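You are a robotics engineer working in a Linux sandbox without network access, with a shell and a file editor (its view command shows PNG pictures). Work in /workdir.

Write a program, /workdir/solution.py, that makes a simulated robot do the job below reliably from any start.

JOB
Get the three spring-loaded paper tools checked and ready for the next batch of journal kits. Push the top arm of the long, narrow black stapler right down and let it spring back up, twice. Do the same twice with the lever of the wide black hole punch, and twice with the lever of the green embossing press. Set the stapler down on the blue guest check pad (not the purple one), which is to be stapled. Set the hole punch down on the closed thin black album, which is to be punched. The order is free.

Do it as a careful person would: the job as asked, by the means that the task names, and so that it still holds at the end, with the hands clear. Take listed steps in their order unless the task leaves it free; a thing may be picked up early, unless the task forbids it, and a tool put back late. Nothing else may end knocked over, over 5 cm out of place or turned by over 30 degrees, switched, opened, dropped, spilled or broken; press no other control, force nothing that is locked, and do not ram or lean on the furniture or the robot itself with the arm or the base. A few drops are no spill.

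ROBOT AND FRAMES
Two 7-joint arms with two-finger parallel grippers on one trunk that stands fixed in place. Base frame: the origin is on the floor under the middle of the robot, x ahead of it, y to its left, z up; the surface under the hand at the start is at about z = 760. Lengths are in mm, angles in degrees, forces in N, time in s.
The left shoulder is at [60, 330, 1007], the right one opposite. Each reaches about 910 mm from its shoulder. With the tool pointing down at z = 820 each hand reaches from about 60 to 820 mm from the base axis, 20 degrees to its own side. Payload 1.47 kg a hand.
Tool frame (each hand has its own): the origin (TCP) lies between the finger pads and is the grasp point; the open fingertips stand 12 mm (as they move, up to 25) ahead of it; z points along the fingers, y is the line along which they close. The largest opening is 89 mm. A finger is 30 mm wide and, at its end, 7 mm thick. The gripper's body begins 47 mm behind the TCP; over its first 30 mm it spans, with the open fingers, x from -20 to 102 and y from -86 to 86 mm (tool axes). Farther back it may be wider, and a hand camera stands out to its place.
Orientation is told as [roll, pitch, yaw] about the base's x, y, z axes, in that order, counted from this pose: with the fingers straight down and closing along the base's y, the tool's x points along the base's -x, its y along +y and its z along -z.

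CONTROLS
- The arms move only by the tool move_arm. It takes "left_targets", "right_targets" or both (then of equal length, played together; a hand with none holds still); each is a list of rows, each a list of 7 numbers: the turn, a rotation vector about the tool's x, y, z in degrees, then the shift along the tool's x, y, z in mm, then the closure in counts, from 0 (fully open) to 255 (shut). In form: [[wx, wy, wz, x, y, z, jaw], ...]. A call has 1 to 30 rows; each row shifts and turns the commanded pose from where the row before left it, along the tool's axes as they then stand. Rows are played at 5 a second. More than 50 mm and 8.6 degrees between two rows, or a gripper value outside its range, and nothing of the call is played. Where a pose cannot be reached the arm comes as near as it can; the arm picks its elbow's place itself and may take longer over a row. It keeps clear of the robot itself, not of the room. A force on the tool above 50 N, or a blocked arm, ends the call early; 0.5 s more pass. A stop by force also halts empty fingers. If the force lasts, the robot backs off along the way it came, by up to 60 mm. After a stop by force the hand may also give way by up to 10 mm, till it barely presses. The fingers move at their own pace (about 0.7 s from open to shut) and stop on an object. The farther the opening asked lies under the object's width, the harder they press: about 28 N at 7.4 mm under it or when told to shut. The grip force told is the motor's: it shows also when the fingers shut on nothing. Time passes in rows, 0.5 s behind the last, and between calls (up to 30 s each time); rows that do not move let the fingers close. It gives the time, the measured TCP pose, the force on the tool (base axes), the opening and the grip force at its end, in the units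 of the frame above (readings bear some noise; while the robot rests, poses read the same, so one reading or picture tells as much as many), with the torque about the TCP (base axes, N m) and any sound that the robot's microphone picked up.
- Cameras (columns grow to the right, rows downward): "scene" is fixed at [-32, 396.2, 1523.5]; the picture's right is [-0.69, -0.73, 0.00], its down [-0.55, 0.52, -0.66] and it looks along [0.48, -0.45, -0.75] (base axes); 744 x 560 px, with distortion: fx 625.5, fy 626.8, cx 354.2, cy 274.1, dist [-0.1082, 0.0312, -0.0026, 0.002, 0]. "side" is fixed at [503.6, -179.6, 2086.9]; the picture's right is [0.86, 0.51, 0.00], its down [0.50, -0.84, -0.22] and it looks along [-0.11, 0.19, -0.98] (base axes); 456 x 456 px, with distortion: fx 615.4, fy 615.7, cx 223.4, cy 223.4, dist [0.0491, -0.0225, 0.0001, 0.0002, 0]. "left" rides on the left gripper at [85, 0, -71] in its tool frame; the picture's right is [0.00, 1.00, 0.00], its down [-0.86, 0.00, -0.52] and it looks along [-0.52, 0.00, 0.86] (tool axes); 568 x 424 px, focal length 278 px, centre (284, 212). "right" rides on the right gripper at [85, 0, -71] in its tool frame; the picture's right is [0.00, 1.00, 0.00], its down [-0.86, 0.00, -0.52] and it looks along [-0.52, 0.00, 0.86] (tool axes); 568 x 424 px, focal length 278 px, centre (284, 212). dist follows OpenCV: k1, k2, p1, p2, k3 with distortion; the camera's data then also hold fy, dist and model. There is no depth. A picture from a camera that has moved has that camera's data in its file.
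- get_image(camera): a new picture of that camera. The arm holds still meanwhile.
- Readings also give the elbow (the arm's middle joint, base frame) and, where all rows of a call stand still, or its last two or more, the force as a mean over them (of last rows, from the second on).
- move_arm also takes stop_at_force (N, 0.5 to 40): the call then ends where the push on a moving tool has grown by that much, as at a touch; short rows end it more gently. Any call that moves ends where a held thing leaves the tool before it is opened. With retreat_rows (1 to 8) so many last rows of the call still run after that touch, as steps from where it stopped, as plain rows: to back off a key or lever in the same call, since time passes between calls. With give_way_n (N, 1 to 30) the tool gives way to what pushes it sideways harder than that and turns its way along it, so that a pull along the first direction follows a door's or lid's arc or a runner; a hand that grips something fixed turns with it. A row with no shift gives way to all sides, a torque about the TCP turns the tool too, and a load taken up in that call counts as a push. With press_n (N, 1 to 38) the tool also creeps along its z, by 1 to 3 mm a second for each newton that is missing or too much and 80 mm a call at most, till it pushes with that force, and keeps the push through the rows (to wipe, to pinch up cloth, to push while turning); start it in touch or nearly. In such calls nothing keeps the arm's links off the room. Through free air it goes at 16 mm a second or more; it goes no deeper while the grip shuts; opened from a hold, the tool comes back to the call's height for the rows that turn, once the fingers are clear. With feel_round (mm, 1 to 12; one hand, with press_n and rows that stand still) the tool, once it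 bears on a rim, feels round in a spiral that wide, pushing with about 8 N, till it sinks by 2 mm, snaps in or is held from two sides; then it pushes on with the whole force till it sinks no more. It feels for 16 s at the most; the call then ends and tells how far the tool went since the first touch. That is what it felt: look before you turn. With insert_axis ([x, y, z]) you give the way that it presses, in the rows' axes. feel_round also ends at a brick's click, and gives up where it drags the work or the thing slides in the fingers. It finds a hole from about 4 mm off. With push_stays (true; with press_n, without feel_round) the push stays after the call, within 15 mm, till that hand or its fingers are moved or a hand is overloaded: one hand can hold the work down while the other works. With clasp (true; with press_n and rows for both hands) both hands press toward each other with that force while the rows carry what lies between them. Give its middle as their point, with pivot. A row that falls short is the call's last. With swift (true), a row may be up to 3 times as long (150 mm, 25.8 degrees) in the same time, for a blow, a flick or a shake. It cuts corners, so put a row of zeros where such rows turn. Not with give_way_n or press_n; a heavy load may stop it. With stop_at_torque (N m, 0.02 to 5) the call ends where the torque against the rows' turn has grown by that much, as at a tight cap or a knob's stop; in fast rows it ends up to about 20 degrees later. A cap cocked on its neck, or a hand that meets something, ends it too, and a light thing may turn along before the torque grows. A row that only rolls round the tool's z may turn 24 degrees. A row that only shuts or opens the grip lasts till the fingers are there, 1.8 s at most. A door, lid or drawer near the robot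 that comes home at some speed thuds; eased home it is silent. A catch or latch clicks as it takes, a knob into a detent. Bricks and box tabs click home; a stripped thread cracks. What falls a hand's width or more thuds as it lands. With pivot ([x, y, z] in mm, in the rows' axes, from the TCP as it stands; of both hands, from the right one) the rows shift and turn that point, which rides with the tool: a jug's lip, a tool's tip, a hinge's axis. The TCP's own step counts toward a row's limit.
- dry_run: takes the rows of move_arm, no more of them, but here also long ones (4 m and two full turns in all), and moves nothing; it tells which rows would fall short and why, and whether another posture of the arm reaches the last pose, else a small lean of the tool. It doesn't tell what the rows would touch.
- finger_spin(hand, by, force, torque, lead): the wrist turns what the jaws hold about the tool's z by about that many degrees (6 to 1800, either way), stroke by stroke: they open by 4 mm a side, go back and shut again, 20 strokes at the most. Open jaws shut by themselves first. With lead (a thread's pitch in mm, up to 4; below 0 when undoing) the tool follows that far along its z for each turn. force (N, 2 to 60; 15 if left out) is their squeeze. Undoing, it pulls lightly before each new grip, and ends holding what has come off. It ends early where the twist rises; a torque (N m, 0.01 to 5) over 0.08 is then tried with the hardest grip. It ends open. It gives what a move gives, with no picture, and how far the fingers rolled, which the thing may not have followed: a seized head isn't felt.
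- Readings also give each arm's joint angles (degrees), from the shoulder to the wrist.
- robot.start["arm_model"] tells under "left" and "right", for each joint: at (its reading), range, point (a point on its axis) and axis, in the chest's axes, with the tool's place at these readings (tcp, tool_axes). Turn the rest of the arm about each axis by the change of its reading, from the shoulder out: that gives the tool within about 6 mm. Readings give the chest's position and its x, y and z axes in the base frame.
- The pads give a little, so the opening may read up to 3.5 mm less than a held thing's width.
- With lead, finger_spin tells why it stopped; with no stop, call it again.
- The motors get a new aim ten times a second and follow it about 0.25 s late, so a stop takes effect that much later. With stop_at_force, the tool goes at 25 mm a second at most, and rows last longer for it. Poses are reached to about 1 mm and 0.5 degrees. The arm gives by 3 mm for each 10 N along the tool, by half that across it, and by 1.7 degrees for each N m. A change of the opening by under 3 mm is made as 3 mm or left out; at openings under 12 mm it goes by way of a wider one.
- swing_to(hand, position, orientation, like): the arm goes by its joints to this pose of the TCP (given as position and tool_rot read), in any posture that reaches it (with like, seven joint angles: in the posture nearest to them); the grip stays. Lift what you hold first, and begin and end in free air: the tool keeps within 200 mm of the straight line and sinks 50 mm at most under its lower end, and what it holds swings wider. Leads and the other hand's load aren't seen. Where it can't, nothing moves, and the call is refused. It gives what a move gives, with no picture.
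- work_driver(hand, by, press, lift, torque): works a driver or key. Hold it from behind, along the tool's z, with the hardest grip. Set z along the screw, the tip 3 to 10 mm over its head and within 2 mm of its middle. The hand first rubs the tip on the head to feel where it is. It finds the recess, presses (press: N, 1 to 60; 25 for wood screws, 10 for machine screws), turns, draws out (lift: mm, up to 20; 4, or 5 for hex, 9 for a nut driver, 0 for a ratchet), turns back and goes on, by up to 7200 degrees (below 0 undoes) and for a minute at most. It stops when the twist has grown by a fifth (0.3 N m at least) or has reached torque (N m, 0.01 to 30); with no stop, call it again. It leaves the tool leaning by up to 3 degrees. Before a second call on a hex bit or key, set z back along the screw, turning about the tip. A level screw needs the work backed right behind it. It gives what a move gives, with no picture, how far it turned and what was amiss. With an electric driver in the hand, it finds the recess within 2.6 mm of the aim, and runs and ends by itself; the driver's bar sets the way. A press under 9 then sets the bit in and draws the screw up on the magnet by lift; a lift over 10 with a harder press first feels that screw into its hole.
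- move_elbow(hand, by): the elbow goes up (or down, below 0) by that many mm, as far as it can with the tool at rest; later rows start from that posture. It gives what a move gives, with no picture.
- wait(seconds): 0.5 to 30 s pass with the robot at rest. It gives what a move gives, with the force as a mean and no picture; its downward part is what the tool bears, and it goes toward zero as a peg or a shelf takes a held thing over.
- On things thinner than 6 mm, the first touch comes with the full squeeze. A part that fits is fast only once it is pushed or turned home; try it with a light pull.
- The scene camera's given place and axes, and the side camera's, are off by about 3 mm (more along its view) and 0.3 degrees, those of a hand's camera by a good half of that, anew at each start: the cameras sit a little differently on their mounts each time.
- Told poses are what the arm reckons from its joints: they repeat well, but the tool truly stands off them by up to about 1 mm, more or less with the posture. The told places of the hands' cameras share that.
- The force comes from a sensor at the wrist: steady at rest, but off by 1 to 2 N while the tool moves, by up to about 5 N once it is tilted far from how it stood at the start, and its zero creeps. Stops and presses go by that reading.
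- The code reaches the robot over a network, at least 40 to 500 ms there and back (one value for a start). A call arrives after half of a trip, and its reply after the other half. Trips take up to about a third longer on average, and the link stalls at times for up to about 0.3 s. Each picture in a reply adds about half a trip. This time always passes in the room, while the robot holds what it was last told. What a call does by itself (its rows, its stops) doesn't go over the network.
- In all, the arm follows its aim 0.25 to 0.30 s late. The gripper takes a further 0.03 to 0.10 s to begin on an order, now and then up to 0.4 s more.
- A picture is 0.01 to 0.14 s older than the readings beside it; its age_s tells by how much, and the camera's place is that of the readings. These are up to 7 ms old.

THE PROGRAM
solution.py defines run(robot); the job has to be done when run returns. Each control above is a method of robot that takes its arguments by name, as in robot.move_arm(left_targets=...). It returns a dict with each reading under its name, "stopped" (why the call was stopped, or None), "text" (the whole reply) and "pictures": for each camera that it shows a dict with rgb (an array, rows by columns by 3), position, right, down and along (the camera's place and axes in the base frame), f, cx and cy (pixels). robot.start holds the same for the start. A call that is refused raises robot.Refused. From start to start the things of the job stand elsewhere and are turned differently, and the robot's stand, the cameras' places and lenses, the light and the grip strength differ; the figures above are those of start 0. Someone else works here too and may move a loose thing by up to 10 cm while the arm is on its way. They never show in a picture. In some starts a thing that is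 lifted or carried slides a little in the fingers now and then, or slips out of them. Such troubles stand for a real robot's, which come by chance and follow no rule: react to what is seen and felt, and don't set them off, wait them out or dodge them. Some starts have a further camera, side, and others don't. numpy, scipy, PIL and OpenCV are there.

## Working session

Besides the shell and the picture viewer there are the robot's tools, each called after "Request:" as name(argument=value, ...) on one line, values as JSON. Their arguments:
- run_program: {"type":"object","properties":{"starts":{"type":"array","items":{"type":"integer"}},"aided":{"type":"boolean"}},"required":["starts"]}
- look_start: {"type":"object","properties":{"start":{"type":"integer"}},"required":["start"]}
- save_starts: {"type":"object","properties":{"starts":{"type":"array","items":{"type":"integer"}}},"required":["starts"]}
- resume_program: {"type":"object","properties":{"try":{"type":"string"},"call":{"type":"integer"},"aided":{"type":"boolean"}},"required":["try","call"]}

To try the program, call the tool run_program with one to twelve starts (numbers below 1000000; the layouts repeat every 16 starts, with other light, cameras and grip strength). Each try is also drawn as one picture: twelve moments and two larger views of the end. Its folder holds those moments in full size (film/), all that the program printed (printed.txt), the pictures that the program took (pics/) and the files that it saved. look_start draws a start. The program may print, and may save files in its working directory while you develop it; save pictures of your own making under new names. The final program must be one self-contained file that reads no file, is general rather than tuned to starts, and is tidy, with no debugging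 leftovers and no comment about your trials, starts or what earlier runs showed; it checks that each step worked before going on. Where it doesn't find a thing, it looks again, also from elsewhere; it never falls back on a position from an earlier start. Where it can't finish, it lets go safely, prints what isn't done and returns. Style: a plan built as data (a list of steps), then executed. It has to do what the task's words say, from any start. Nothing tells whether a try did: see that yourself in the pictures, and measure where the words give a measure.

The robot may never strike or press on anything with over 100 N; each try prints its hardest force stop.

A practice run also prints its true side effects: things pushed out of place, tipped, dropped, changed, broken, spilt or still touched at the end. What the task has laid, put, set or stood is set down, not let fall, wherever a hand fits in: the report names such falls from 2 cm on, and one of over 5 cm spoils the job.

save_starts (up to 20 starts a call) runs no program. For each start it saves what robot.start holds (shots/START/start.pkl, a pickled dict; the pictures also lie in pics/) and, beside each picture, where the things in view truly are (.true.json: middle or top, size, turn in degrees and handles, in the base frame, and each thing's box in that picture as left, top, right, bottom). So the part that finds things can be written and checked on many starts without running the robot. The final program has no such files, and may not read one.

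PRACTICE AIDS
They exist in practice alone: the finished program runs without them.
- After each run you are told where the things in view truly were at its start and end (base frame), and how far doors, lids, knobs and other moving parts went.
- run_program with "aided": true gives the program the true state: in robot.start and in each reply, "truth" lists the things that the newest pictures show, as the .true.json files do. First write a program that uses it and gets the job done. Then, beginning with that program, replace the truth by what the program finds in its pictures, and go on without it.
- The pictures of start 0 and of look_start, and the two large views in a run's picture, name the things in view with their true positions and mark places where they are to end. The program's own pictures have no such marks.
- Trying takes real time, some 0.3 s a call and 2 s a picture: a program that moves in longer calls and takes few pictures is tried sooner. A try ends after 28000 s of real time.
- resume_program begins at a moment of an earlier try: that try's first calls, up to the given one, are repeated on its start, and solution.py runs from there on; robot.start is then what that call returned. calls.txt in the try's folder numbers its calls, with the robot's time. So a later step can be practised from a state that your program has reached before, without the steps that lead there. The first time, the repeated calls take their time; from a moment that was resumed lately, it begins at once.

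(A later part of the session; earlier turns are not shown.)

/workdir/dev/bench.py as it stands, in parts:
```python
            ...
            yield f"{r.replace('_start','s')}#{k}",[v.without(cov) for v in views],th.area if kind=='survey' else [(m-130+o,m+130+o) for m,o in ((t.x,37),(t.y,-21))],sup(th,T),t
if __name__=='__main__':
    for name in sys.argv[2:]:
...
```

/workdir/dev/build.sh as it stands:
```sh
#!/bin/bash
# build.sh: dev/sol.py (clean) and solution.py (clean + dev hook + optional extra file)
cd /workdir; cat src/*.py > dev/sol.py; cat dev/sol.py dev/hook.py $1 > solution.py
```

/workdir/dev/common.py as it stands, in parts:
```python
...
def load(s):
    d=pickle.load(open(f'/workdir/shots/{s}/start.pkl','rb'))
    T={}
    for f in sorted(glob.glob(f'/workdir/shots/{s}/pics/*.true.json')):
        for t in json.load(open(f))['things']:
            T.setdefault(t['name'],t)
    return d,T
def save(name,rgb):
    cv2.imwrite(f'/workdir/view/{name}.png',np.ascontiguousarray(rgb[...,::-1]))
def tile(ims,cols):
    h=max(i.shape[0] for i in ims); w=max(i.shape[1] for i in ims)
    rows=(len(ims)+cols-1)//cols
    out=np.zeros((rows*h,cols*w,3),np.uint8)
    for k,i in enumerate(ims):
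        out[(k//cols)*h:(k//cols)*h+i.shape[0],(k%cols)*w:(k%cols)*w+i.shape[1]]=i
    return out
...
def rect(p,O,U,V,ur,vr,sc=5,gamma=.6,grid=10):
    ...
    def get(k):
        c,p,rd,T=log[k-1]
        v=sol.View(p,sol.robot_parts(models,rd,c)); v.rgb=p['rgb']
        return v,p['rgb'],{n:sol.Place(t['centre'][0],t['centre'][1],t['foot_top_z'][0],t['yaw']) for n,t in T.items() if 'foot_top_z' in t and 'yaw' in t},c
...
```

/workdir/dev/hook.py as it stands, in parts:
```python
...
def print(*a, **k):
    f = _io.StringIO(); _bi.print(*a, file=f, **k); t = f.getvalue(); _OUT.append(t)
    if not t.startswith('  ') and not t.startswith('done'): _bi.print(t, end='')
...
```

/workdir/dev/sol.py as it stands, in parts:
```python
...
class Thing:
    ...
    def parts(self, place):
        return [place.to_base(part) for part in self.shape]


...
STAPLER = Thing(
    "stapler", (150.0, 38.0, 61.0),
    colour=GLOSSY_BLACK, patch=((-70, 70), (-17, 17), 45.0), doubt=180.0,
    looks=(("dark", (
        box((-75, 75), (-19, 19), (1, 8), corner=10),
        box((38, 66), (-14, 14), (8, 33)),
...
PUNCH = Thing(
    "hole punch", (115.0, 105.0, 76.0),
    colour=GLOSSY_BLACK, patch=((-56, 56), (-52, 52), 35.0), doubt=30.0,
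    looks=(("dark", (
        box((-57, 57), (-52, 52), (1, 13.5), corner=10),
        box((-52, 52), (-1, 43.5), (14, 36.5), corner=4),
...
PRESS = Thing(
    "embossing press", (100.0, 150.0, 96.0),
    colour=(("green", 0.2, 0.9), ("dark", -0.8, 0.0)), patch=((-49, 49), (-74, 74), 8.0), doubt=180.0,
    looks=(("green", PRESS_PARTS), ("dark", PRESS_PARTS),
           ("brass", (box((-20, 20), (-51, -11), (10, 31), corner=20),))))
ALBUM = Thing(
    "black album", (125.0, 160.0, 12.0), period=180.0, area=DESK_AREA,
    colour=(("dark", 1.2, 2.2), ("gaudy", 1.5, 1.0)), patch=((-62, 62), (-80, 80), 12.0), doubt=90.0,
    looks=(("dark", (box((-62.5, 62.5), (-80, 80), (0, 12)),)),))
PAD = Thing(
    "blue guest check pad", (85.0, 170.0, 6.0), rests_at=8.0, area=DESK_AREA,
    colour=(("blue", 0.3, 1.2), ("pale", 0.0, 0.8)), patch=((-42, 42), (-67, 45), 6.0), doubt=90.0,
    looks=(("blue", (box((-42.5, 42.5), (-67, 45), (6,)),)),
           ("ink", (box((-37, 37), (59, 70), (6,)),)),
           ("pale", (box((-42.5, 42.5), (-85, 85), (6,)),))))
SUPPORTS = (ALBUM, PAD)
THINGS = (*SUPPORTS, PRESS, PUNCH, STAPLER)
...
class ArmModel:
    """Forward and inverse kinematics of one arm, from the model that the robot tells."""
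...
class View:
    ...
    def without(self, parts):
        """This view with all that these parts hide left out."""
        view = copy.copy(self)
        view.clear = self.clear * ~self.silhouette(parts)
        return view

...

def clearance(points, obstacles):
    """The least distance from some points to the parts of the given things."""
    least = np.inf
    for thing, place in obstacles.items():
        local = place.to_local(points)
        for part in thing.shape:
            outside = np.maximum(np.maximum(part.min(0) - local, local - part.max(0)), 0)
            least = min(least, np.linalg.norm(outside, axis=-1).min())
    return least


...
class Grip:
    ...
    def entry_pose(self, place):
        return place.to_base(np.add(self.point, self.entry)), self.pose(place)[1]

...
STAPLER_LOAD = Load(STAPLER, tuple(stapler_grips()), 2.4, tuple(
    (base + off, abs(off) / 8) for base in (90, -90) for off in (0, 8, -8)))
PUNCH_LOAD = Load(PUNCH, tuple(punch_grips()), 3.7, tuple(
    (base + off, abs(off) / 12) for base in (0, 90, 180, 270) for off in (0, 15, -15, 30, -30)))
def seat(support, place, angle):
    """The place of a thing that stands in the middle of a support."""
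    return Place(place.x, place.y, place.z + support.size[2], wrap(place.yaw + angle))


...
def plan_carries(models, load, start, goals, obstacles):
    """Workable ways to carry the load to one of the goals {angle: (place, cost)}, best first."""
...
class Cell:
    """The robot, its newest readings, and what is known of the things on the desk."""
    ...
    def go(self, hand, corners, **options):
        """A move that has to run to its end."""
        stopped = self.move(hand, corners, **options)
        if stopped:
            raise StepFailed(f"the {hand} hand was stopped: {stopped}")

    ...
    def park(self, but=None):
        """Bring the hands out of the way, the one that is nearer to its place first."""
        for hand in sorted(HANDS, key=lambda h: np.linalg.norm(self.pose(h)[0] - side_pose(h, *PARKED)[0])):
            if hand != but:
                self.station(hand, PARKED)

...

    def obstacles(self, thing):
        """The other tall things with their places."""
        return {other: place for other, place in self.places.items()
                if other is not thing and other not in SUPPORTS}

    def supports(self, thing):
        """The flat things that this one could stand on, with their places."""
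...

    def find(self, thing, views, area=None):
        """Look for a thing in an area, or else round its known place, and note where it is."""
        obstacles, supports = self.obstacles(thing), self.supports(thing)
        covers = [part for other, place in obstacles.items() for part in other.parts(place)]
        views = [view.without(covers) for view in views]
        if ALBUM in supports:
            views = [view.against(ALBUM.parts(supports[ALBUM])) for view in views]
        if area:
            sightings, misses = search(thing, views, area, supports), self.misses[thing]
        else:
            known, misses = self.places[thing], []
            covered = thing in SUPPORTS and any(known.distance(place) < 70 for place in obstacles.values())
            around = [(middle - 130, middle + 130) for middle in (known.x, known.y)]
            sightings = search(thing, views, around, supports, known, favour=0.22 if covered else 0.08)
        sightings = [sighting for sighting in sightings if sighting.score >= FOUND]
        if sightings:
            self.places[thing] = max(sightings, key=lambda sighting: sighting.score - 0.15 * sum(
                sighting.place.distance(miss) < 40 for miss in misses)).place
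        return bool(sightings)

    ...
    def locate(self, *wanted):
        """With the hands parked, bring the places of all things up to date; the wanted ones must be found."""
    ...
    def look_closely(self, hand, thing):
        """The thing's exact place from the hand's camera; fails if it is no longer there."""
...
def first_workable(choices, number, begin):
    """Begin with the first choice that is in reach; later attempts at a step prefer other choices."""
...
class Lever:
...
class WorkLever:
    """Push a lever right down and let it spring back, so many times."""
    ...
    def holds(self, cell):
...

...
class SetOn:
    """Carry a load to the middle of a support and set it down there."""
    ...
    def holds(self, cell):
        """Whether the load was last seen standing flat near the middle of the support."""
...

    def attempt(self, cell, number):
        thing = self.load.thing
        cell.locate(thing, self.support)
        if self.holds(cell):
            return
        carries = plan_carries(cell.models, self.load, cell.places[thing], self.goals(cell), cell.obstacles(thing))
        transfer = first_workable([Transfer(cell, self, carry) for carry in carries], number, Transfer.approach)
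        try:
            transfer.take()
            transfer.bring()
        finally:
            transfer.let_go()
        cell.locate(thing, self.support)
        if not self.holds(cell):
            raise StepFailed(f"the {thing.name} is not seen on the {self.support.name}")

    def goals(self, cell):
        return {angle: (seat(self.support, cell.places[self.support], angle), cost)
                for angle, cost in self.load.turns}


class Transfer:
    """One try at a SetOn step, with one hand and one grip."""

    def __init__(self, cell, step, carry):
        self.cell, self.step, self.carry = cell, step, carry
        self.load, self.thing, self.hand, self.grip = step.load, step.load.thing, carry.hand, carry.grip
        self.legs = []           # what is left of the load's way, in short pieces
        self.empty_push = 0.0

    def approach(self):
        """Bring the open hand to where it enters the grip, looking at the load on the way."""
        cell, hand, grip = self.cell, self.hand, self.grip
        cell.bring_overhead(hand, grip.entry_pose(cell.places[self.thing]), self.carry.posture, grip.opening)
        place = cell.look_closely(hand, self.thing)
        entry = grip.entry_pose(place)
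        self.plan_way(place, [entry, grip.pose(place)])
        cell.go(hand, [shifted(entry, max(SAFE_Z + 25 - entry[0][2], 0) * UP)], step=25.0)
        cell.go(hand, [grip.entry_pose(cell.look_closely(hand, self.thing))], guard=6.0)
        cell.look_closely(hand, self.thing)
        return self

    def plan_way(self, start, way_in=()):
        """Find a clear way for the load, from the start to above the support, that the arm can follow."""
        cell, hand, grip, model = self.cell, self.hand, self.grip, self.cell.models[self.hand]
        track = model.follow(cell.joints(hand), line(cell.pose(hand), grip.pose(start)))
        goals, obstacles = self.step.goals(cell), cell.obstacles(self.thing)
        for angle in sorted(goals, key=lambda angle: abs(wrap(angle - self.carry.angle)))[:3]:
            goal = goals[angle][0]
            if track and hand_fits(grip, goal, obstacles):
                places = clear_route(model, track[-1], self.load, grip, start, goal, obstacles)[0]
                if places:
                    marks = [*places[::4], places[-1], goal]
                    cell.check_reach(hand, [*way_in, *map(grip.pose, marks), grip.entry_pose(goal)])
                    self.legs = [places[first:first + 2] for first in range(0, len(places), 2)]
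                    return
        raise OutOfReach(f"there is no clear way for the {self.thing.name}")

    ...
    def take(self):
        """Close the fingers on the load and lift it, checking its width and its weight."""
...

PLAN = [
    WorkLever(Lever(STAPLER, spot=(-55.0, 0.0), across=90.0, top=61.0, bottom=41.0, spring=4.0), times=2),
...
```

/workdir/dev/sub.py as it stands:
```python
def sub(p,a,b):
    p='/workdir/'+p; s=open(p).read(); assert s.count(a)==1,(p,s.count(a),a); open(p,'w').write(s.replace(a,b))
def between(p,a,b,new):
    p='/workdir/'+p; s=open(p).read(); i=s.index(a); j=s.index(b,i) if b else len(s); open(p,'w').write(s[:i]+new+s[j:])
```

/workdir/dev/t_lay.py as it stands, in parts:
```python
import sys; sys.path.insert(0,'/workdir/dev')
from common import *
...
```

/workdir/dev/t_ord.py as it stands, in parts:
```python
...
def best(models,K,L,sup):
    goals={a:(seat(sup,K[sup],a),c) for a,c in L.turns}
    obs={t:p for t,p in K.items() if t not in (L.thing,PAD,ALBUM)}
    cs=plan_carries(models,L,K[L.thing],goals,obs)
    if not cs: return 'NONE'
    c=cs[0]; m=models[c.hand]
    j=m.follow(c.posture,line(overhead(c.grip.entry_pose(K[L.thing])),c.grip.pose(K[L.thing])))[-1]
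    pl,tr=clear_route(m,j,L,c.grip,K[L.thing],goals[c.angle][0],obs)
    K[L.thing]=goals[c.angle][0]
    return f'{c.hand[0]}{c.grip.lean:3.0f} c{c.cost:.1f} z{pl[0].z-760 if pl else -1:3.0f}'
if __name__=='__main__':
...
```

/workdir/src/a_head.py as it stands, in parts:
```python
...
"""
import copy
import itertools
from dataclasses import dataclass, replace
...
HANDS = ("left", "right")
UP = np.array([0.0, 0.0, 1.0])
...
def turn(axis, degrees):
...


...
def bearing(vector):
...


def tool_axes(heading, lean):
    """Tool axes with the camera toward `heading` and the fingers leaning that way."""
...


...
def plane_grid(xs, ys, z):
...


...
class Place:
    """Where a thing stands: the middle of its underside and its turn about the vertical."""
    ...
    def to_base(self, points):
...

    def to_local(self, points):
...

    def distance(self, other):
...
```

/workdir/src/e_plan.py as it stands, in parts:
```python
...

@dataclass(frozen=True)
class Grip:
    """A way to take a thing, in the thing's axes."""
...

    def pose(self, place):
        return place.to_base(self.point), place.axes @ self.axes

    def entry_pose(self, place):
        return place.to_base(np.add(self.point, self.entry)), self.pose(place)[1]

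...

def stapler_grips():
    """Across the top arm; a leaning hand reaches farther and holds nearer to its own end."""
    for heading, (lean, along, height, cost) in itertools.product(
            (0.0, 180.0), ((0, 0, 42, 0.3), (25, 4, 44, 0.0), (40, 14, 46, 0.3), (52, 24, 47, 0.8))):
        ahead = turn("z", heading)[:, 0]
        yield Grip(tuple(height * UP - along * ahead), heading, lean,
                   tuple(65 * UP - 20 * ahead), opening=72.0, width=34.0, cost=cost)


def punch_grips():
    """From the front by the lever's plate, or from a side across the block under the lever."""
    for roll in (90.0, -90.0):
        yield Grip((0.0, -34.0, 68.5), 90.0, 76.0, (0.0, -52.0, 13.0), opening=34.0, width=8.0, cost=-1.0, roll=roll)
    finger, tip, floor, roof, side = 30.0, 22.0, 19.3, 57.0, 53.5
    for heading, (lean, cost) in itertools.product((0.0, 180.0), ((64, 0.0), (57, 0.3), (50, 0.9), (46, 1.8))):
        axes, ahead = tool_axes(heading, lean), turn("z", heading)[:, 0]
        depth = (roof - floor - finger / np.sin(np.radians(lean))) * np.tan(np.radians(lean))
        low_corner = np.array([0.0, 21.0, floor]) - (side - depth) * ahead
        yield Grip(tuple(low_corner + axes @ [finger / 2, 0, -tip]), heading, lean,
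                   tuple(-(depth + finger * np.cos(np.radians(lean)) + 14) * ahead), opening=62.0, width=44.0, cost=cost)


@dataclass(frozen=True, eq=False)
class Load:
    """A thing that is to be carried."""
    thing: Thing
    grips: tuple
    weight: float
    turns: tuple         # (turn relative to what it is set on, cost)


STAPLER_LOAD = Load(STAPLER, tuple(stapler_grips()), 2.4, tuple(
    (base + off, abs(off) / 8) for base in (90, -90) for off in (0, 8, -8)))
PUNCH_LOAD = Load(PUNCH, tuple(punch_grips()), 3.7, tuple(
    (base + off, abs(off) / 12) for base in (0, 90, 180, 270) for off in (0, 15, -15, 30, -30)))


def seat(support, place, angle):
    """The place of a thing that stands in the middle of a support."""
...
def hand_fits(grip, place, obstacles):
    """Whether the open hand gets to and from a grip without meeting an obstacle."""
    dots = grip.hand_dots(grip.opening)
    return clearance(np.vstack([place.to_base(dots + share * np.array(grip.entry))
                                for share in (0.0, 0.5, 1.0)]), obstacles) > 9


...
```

```bash
cd /workdir; rm -rf src_bak2; cp -r src src_bak2; cd dev; python - <<'E'
from sub import *
between('src/e_plan.py','@dataclass(frozen=True)\nclass Grip:','    def pose(self, place):','''@dataclass(frozen=True, eq=False)
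class Grip:
    """A way to take a thing, in the thing's axes."""
    point: np.ndarray    # of the TCP
    axes: np.ndarray     # of the tool
    entry: np.ndarray    # where the TCP comes from, counted from the point
    opening: float
    width: float         # what the opening reads when the thing is held
    cost: float

    @property
    def heading(self):
        """The direction in which the hand reaches."""
        return bearing(self.axes @ [0.05, 0.0, 1.0])

''')
sub('src/e_plan.py','place.to_base(np.add(self.point, self.entry))','place.to_base(self.point + self.entry)')
sub('src/e_plan.py','share * np.array(grip.entry)','share * grip.entry')
between('src/e_plan.py','def stapler_grips():','@dataclass(frozen=True, eq=False)\nclass Load','''def stapler_grips():
    """Across the top arm; a leaning hand reaches farther and holds nearer to its own end."""
    for heading, (lean, along, height, cost) in itertools.product(
            (0.0, 180.0), ((0, 0, 42, 0.3), (25, 4, 44, 0.0), (40, 14, 46, 0.3), (52, 24, 47, 0.8))):
        ahead = turn("z", heading)[:, 0]
        yield Grip(height * UP - along * ahead, tool_axes(heading, lean), 65 * UP - 20 * ahead,
                   opening=72.0, width=34.0, cost=cost)


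def punch_lever_grips():
    """From the front, straight or aslant, with a finger on each face of the lever's plate."""
    for roll, (slant, cost) in itertools.product(
            (90.0, -90.0), ((0, 0.0), (25, 0.1), (-25, 0.1), (50, 0.5), (-50, 0.5))):
        axes = tool_axes(90.0, 76.0) @ turn("z", roll) @ turn("y", slant)
        yield Grip(np.array([0.0, -34.0, 68.5]), axes, -54 * axes[:, 2], opening=32.0, width=9.0, cost=cost)


def punch_block_grips():
    """From a side, across a corner of the block under the lever; less steady, but it needs less room."""
    finger, tip, floor, roof, side = 30.0, 22.0, 19.3, 57.0, 53.5
    for heading, (lean, cost) in itertools.product((0.0, 180.0), ((64, 3.0), (57, 3.3), (50, 3.9), (46, 4.8))):
        axes, ahead, angle = tool_axes(heading, lean), turn("z", heading)[:, 0], np.radians(lean)
        depth = (roof - floor - finger / np.sin(angle)) * np.tan(angle)
        low_corner = np.array([0.0, 21.0, floor]) - (side - depth) * ahead
        yield Grip(low_corner + axes @ [finger / 2, 0, -tip], axes, -(depth + finger * np.cos(angle) + 14) * ahead,
                   opening=62.0, width=44.0, cost=cost)


''')
sub('src/e_plan.py','tuple(punch_grips())','(*punch_lever_grips(), *punch_block_grips())')
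sub('dev/t_ord.py',"return f'{c.hand[0]}{c.grip.lean:3.0f} c","return f'{c.hand[0]} w{c.grip.width:.0f} h{c.grip.heading:4.0f} l{np.degrees(np.arccos(-c.grip.axes[2,2])):3.0f} a{c.angle:4.0f} c")
E
cd ..; dev/build.sh; time OMP_NUM_THREADS=1 python dev/t_ord.py $(seq 0 15)
```

```text
 0 st-first: S l w34 h  -0 l 25 a  90 c0.1 z 34 | P r w9 h  87 l 76 a 270 c0.7 z 32   pu-first: P l w9 h 119 l 77 a  90 c0.7 z 32 | S l w34 h  -0 l 25 a  90 c0.1 z 34
 1 st-first: S l w34 h 180 l 52 a -90 c1.3 z 34 | P r w9 h  42 l 81 a 180 c1.5 z 32   pu-first: P r w9 h  42 l 81 a 180 c1.5 z 32 | S l w34 h 180 l 52 a -90 c1.3 z 34
 2 st-first: S l w34 h  -0 l 25 a  90 c0.1 z 34 | P r w9 h 113 l 77 a   0 c0.9 z 32   pu-first: P r w9 h 113 l 77 a   0 c0.9 z 32 | S l w34 h  -0 l 25 a  90 c0.1 z 34
 3 st-first: S l w34 h 180 l 40 a -90 c0.7 z 34 | P r w9 h 119 l 77 a 165 c2.1 z 32   pu-first: P r w9 h 119 l 77 a 165 c4.1 z 85 | S l w34 h 180 l 40 a -90 c0.7 z 34
 4 st-first: S l w34 h 180 l 25 a -90 c0.1 z 34 | P r w9 h  87 l 76 a 180 c0.7 z 32   pu-first: P l w9 h  42 l 81 a 180 c1.5 z 32 | S l w34 h 180 l 25 a -90 c0.1 z 34
 5 st-first: S r w34 h  -0 l 25 a  90 c0.6 z 34 | P r w9 h 138 l 81 a  90 c1.3 z 32   pu-first: P l w9 h  93 l 76 a  90 c0.7 z 32 | S r w34 h  -0 l 25 a  90 c0.6 z 34
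 6 st-first: S l w34 h  -0 l 25 a  90 c0.1 z 34 | P r w9 h  61 l 77 a 270 c0.8 z 32   pu-first: P r w9 h  61 l 77 a 270 c0.8 z 32 | S l w34 h  -0 l 25 a  90 c0.1 z 34
 7 st-first: S l w34 h 180 l 25 a -90 c0.1 z 34 | P l w9 h  42 l 81 a 180 c1.4 z 32   pu-first: P l w9 h  93 l 76 a  90 c0.9 z 32 | S l w34 h 180 l 25 a -90 c0.1 z 34
 8 st-first: S l w34 h 180 l 25 a -90 c0.2 z 34 | P l w9 h  42 l 81 a 180 c1.2 z 32   pu-first: P l w9 h  93 l 76 a  90 c1.9 z 32 | S l w34 h 180 l 25 a -90 c0.2 z 34
 9 st-first: S l w34 h 180 l 25 a -90 c0.1 z 34 | P r w9 h  87 l 76 a 270 c0.9 z 32   pu-first: P r w9 h  87 l 76 a 270 c0.9 z 32 | S l w34 h 180 l 25 a -90 c0.1 z 34
10 st-first: S l w34 h 180 l 25 a -90 c0.1 z 34 | P r w9 h 138 l 81 a 180 c1.2 z 32   pu-first: P r w9 h 138 l 81 a 180 c1.2 z 32 | S l w34 h 180 l 25 a -90 c0.1 z 34
11 st-first: S l w34 h  -0 l  0 a  90 c0.5 z 34 | P l w9 h  87 l 76 a 180 c0.8 z 32   pu-first: P l w9 h  87 l 76 a 180 c0.8 z 32 | S l w34 h  -0 l  0 a  90 c0.5 z 34
12 st-first: S l w34 h  -0 l 25 a  90 c0.1 z 34 | P r w9 h 113 l 77 a 165 c2.6 z 32   pu-first: P r w9 h 113 l 77 a 165 c2.6 z 32 | S l w34 h  -0 l 25 a  90 c0.1 z 34
13 st-first: S l w34 h 180 l 25 a -90 c0.2 z 34 | P l w44 h  -0 l 64 a 270 c3.8 z 32   pu-first: P l w44 h  -0 l 64 a 270 c3.8 z 32 | S l w34 h 180 l 25 a -90 c0.2 z 34
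14 st-first: S l w34 h 180 l 25 a -90 c0.2 z 34 | P l w9 h 119 l 77 a  90 c0.7 z 32   pu-first: P l w44 h 180 l 50 a  90 c5.7 z 32 | S l w34 h 180 l 25 a -90 c0.2 z 34
15 st-first: S l w34 h  -0 l  0 a  90 c0.3 z 34 | P r w9 h  93 l 76 a 180 c0.7 z 32   pu-first: P r w9 h  93 l 76 a 180 c0.7 z 32 | S l w34 h  -0 l  0 a  90 c0.3 z 34
real	1m56.120s
user	1m55.308s
sys	0m0.722s
```

View /workdir/start0/pics/000_scene.png

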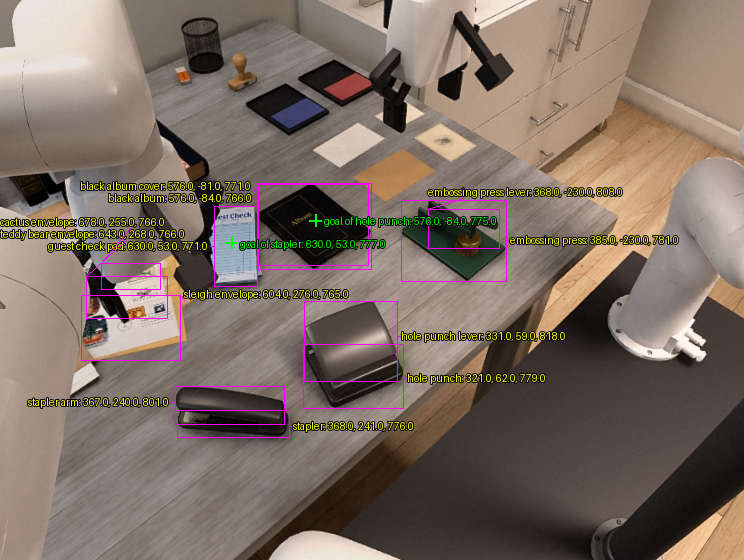

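```bash
cd /workdir; python - <<'E'
import json,glob
for s in (0,3,12,14):
    T={}
    for f in sorted(glob.glob(f'shots/{s}/pics/*.true.json')):
        for t in json.load(open(f))['things']:
            T[(t['name'],round(t['centre'][0]))]=t
    print(s)
    for k,t in T.items(): print('  ',t['name'],[round(v) for v in t['centre']],[round(v) for v in t['size']],round(t['yaw']))
E
```

```text
0Traceback (most recent call last):
  File "<stdin>", line 8, in <module>
KeyError: 'size'
```

```bash
cd /workdir; python - <<'E'
import json,glob
for s in (0,12):
    T={}
    for f in sorted(glob.glob(f'shots/{s}/pics/*.true.json')):
        for t in json.load(open(f))['things']:
            T[(t['name'],round(t['centre'][0]))]=t
    print(s)
    for k,t in T.items(): print('  ',t['name'],[round(v) for v in t['centre']],{a:b for a,b in t.items() if 'size' in a or a in('foot_top_z',)},round(t['yaw']))
E
```

```text
0Traceback (most recent call last):
  File "<stdin>", line 8, in <module>
KeyError: 'yaw'
```

View /workdir/start0/pics/000_side.png

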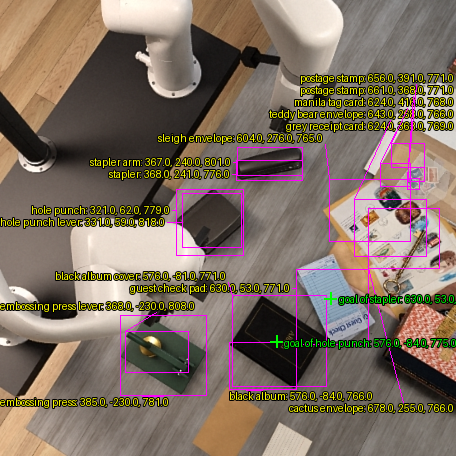

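```bash
cd /workdir; python - <<'E'
import json,glob
for s in (0,):
    T={}
    for f in sorted(glob.glob(f'shots/{s}/pics/*.true.json')):
        for t in json.load(open(f))['things']:
            T[(t['name'],round(t['centre'][0]))]=t
    for k,t in T.items(): print('  ',{a:b for a,b in t.items() if a not in('box',)})
E
```

```text
   {'name': 'stapler arm', 'centre': [367.0, 240.0, 801.0], 'handles': [[398.0, 268.0, 816.0]], 'moves': 'turns', 'axis': [-0.67, 0.74, 0.0], 'pivot': [324.0, 201.0, 784.0], 'now': -0.0, 'shut_open': [0.0, 9.0]}
   {'name': 'hole punch lever', 'centre': [331.0, 59.0, 818.0], 'handles': [[356.0, 51.0, 832.0]], 'moves': 'turns', 'axis': [0.3, 0.96, 0.0], 'pivot': [293.0, 70.0, 794.0], 'now': -0.0, 'shut_open': [0.0, 16.0]}
   {'name': 'embossing press lever', 'centre': [368.0, -230.0, 808.0], 'handles': [[326.0, -230.0, 853.0]], 'moves': 'turns', 'axis': [0.0, -1.0, 0.0], 'pivot': [435.0, -230.0, 790.0], 'now': -13.0, 'shut_open': [-13.0, 0.0]}
   {'name': 'stapler', 'centre': [368.0, 241.0, 776.0], 'size': [150.0, 38.0, 32.0], 'yaw': -138.0, 'tilt': 0, 'foot_top_z': [760.0, 792.0]}
   {'name': 'guest check pad', 'centre': [630.0, 53.0, 771.0], 'size': [85.0, 170.0, 6.0], 'yaw': -126.0, 'tilt': 1, 'foot_top_z': [766.0, 775.0]}
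   {'name': 'hole punch', 'centre': [321.0, 62.0, 779.0], 'size': [115.0, 105.0, 38.0], 'yaw': 73.0, 'tilt': 0, 'foot_top_z': [760.0, 798.0]}
   {'name': 'black album', 'centre': [576.0, -84.0, 766.0], 'size': [125.0, 160.0, 12.0], 'yaw': 88.0, 'tilt': 0, 'foot_top_z': [760.0, 772.0]}
   {'name': 'embossing press', 'centre': [385.0, -230.0, 781.0], 'size': [100.0, 150.0, 42.0], 'yaw': -90.0, 'tilt': 0, 'foot_top_z': [760.0, 802.0]}
   {'name': 'sleigh envelope', 'centre': [604.0, 276.0, 765.0], 'size': [163.0, 80.0, 1.0], 'yaw': -113.0, 'tilt': 1, 'foot_top_z': [763.0, 768.0]}
   {'name': 'black album cover', 'centre': [576.0, -81.0, 771.0], 'handles': [[579.0, -23.0, 771.0]], 'moves': 'turns', 'axis': [1.0, -0.04, 0.0], 'pivot': [574.0, -140.0, 771.0], 'now': -0.0, 'shut_open': [0.0, 178.0]}
   {'name': 'grey receipt card', 'centre': [624.0, 363.0, 769.0], 'size': [38.0, 68.0, 0.0], 'yaw': -92.0, 'tilt': 1, 'foot_top_z': [768.0, 769.0]}
   {'name': 'teddy bear envelope', 'centre': [643.0, 268.0, 766.0], 'size': [165.0, 90.0, 1.0], 'yaw': -113.0, 'tilt': 2, 'foot_top_z': [763.0, 768.0]}
   {'name': 'manila tag card', 'centre': [624.0, 416.0, 768.0], 'size': [48.0, 66.0, 0.0], 'yaw': -80.0, 'tilt': 1, 'foot_top_z': [767.0, 768.0]}
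   {'name': 'postage stamp', 'centre': [661.0, 368.0, 771.0], 'size': [19.0, 23.0, 0.0], 'yaw': -111.0, 'tilt': 2, 'foot_top_z': [771.0, 772.0]}
   {'name': 'postage stamp', 'centre': [656.0, 391.0, 771.0], 'size': [27.0, 23.0, 0.0], 'yaw': -125.0, 'tilt': 2, 'foot_top_z': [770.0, 771.0]}
   {'name': 'cactus envelope', 'centre': [678.0, 255.0, 766.0], 'size': [165.0, 90.0, 1.0], 'yaw': -114.0, 'tilt': 2, 'foot_top_z': [763.0, 768.0]}
```

```bash
cd /workdir; python - <<'E'
import sys; sys.path.insert(0,'dev')
from common import *
st,L=pickle.load(open('runs/012_start32/log.pkl','rb'))
print([c for c,*_ in L[:8]])
ims=[]
for c,p,rd,T in L[:6]:
    if c in('scene','side'):
        p={k:(np.array(v) if k!='model' else v) for k,v in p.items()}
        im=rect(p,[0,0,760],[0,-1,0],[1,0,0],(-620,560),(200,1150),sc=.7,gamma=.8,grid=100)
        ims.append(im)
save('a',tile(ims,1))
E
```

```text
['left', 'right', 'scene', 'side', 'left', 'right', 'left', 'left']
```

View /workdir/view/a.png

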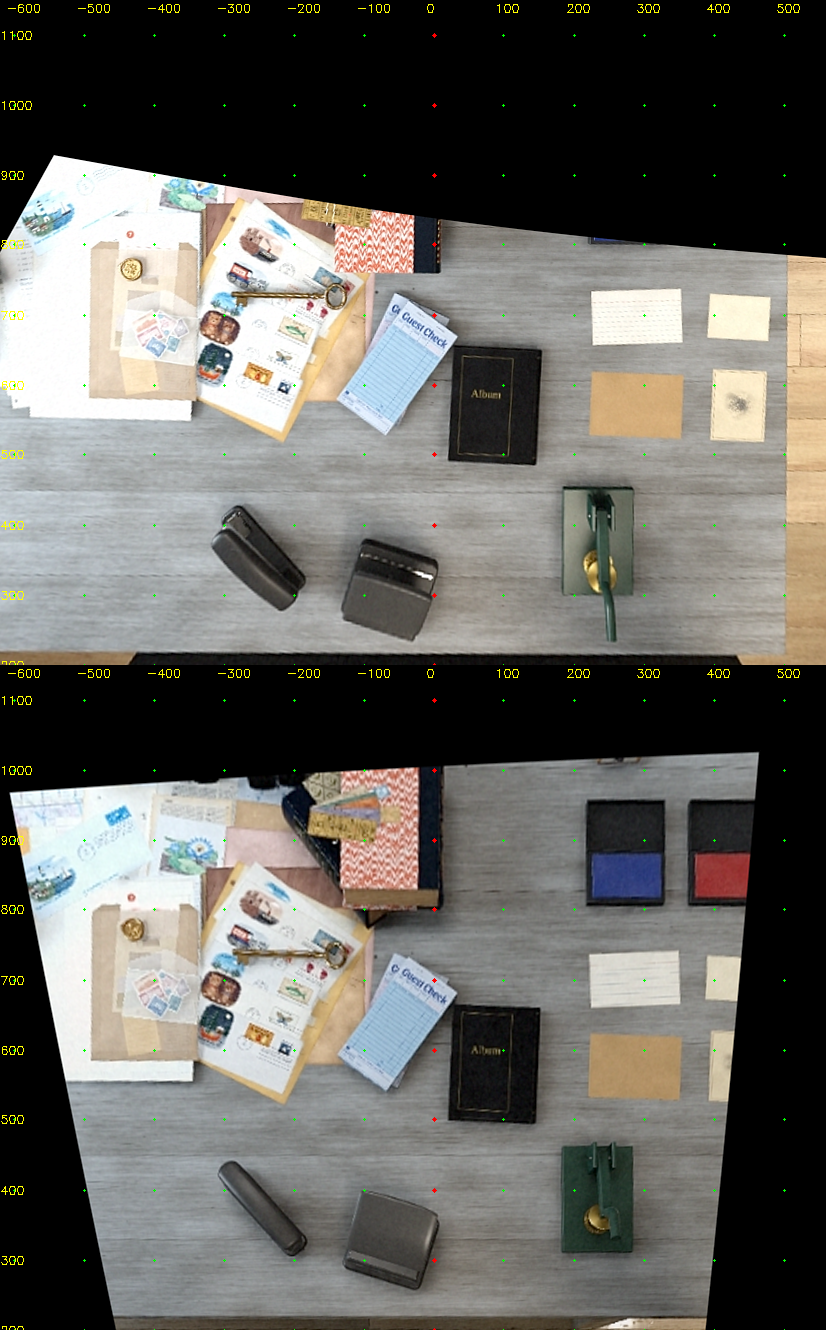

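```bash
cd /workdir/dev; python - <<'E'
from sub import *
sub('src/f_cell.py','''    def obstacles(self, thing):
        """The other tall things with their places."""
        return {other: place for other, place in self.places.items()
                if other is not thing and other not in SUPPORTS}
''','''    def obstacles(self, thing):
        return all_but(thing, self.places)
''')
sub('src/f_cell.py','''        obstacles, supports = self.obstacles(thing), self.supports(thing)
        covers = [part for other, place in obstacles.items() for part in other.parts(place)]
        views = [view.without(covers) for view in views]
''','''        supports = self.supports(thing)
        tall = {other: place for other, place in self.obstacles(thing).items() if other not in SUPPORTS}
        views = [view.without([part for other, place in tall.items() for part in other.parts(place)])
                 for view in views]
''')
sub('src/f_cell.py','for place in obstacles.values())','for place in tall.values())')
sub('src/e_plan.py','''def clearance(points, obstacles):''','''def all_but(thing, places):
    return {other: place for other, place in places.items() if other is not thing}


def clearance(points, obstacles):''')
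between('src/g_steps.py','''        carries = plan_carries(cell.models''','''        try:
            transfer.take()''','''        transfers = [Transfer(cell, self, carry) for carry in self.carries(cell.models, cell.places)]
        transfer = first_workable(transfers, number, Transfer.approach)
''')
between('src/g_steps.py','''    def goals(self, cell):''','''class Transfer:''','''    def goals(self, places):
        return {angle: (seat(self.support, places[self.support], angle), cost) for angle, cost in self.load.turns}

    def carries(self, models, places):
        thing = self.load.thing
        return plan_carries(models, self.load, places[thing], self.goals(places), all_but(thing, places))


def effort(steps, models, places):
    """How hard some SetOn steps are when taken in this order; what one sets down may hinder the next."""
    places, total = dict(places), 0.0
    for step in steps:
        carries = step.carries(models, places) if {step.load.thing, step.support} <= places.keys() else []
        total += carries[0].cost if carries else 100.0
        if carries:
            places[step.load.thing] = step.goals(places)[carries[0].angle][0]
    return total


''')
sub('src/g_steps.py','self.step.goals(cell), cell.obstacles','self.step.goals(cell.places), cell.obstacles')
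sub('src/g_steps.py','''        cell.go(hand, [grip.entry_pose(cell.look_closely(hand, self.thing))], guard=6.0)
        cell.look_closely(hand, self.thing)
        return self
''','''        place = cell.look_closely(hand, self.thing)
        cell.go(hand, [grip.entry_pose(place)], guard=6.0)
        if cell.look_closely(hand, self.thing).distance(place) < 5:
            cell.places[self.thing] = place      # the look from higher up is the more exact one
        return self
''')
between('src/g_steps.py','PLAN = [',None,'''LEVER_STEPS = [
    WorkLever(Lever(STAPLER, spot=(-55.0, 0.0), across=90.0, top=61.0, bottom=41.0, spring=4.0), times=2),
    WorkLever(Lever(PUNCH, spot=(0.0, -34.0), across=0.0, top=74.0, bottom=52.5, spring=14.0), times=2),
    WorkLever(Lever(PRESS, spot=(0.0, -57.0), across=0.0, top=94.0, bottom=66.5, spring=8.0), times=2),
]
CARRY_STEPS = [SetOn(STAPLER_LOAD, PAD), SetOn(PUNCH_LOAD, ALBUM)]
PASSES = 3       # a step that is blocked at first may work once the others are done
ATTEMPTS = 3     # at each step in each pass


def make_plan(cell):
    """The levers first, then the two things to be carried in the order that is easier here."""
    with contextlib.suppress(StepFailed, cell.robot.Refused):
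        cell.locate(*THINGS)
    easiest = min(itertools.permutations(CARRY_STEPS), key=lambda steps: effort(steps, cell.models, cell.places))
    return [*LEVER_STEPS, *easiest]


def execute(plan, cell):
    troubles = {}
    for passed, step, attempt in itertools.product(range(PASSES), plan, range(ATTEMPTS)):
        if step.holds(cell):
            continue
        try:
            step.attempt(cell, passed * ATTEMPTS + attempt)
        except (StepFailed, cell.robot.Refused) as trouble:
            troubles[step] = trouble
            print(f"{step}: {trouble}")
    cell.park()
    for step in plan:
        print(f"done: {step}" if step.holds(cell) else f"NOT DONE: {step} ({troubles.get(step, 'undone since')})")


def run(robot):
    cell = Cell(robot)
    execute(make_plan(cell), cell)
''')
sub('src/a_head.py','import copy\n','import contextlib\nimport copy\n')
E
cat > t_rand.py <<'E'
import sys,time; sys.path.insert(0,'/workdir/dev')
from common import *
from sol import *
def layout(seed, moved=True):
    r=np.random.default_rng(seed)
    o=np.array([r.integers(0,5)*50, r.integers(-2,3)*50.])
    while True:
        K={PRESS:Place(385+o[0],-230+o[1],760,-90),PAD:Place(630+o[0],53+o[1],768,-126)}
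        K[ALBUM]=Place(576+o[0],-84+o[1],760,88) if r.random()<.55 else Place(576+o[0]+r.uniform(-20,150),-84+o[1]+r.uniform(-60,10),760,r.uniform(0,180))
        K[PUNCH]=Place(385+o[0]+r.uniform(-115,30),-230+o[1]+r.uniform(135,410),760,r.uniform(-180,180))
        K[STAPLER]=Place(385+o[0]+r.uniform(-115,75),-230+o[1]+r.uniform(290,610),760,r.uniform(-180,180))
        if moved and r.random()<.5:
            t=[PUNCH,STAPLER,PUNCH,STAPLER,ALBUM,PAD,PRESS][r.integers(7)]; a=r.uniform(0,7); d=r.uniform(40,100); p=K[t]
            K[t]=replace(p,x=p.x+d*np.cos(a),y=p.y+d*np.sin(a))
        ok=all(p.x>285+o[0]*.9-30 for p in K.values())
        for t,p in K.items():
            pts=p.to_base(plane_grid(*(np.linspace(-s/2,s/2,15) for s in t.size[:2]),6.).reshape(-1,3))
            for u,q in all_but(t,K).items():
                loc=np.abs(q.to_local(pts))[:,:2]
                if (loc<np.array(u.size[:2])/2+(0 if t in SUPPORTS and u in SUPPORTS else 10)).all(1).any() and not (t in SUPPORTS and u in SUPPORTS and p.distance(q)>140): ok=False
        if ok: return K
def best(models,K,step):
    cs=step.carries(models,K)
    if not cs: return 'NONE',100
    c=cs[0]; K[step.load.thing]=step.goals(K)[c.angle][0]
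    return f'{c.hand[0]} w{c.grip.width:2.0f} h{c.grip.heading:4.0f} l{np.degrees(np.arccos(-c.grip.axes[2,2])):3.0f} a{c.angle:4.0f} c{c.cost:.1f}',c.cost
if __name__=='__main__':
  d,_=load(0); models={h:ArmModel(d,h) for h in HANDS}; S,P=CARRY_STEPS
  for s in map(int,sys.argv[1:]):
    K0=layout(s)
    K=dict(K0); a=best(models,K,S); b=best(models,K,P)
    K=dict(K0); c=best(models,K,P); e=best(models,K,S)
    o=f'S {a[0]} | P {b[0]}' if a[1]+b[1]<=c[1]+e[1] else f'P {c[0]} | S {e[0]}'
    print(f'{s:3d} {min(a[1]+b[1],c[1]+e[1]):5.1f} ({max(a[1]+b[1],c[1]+e[1]):5.1f}) {o}   ',' '.join(f"{t.name[:2]} {p.x:.0f},{p.y:.0f},{p.yaw:.0f}" for t,p in K0.items()),flush=True)
E
cd ..; dev/build.sh; python -c "import ast;ast.parse(open('solution.py').read())"
```

```text
(no output)
```

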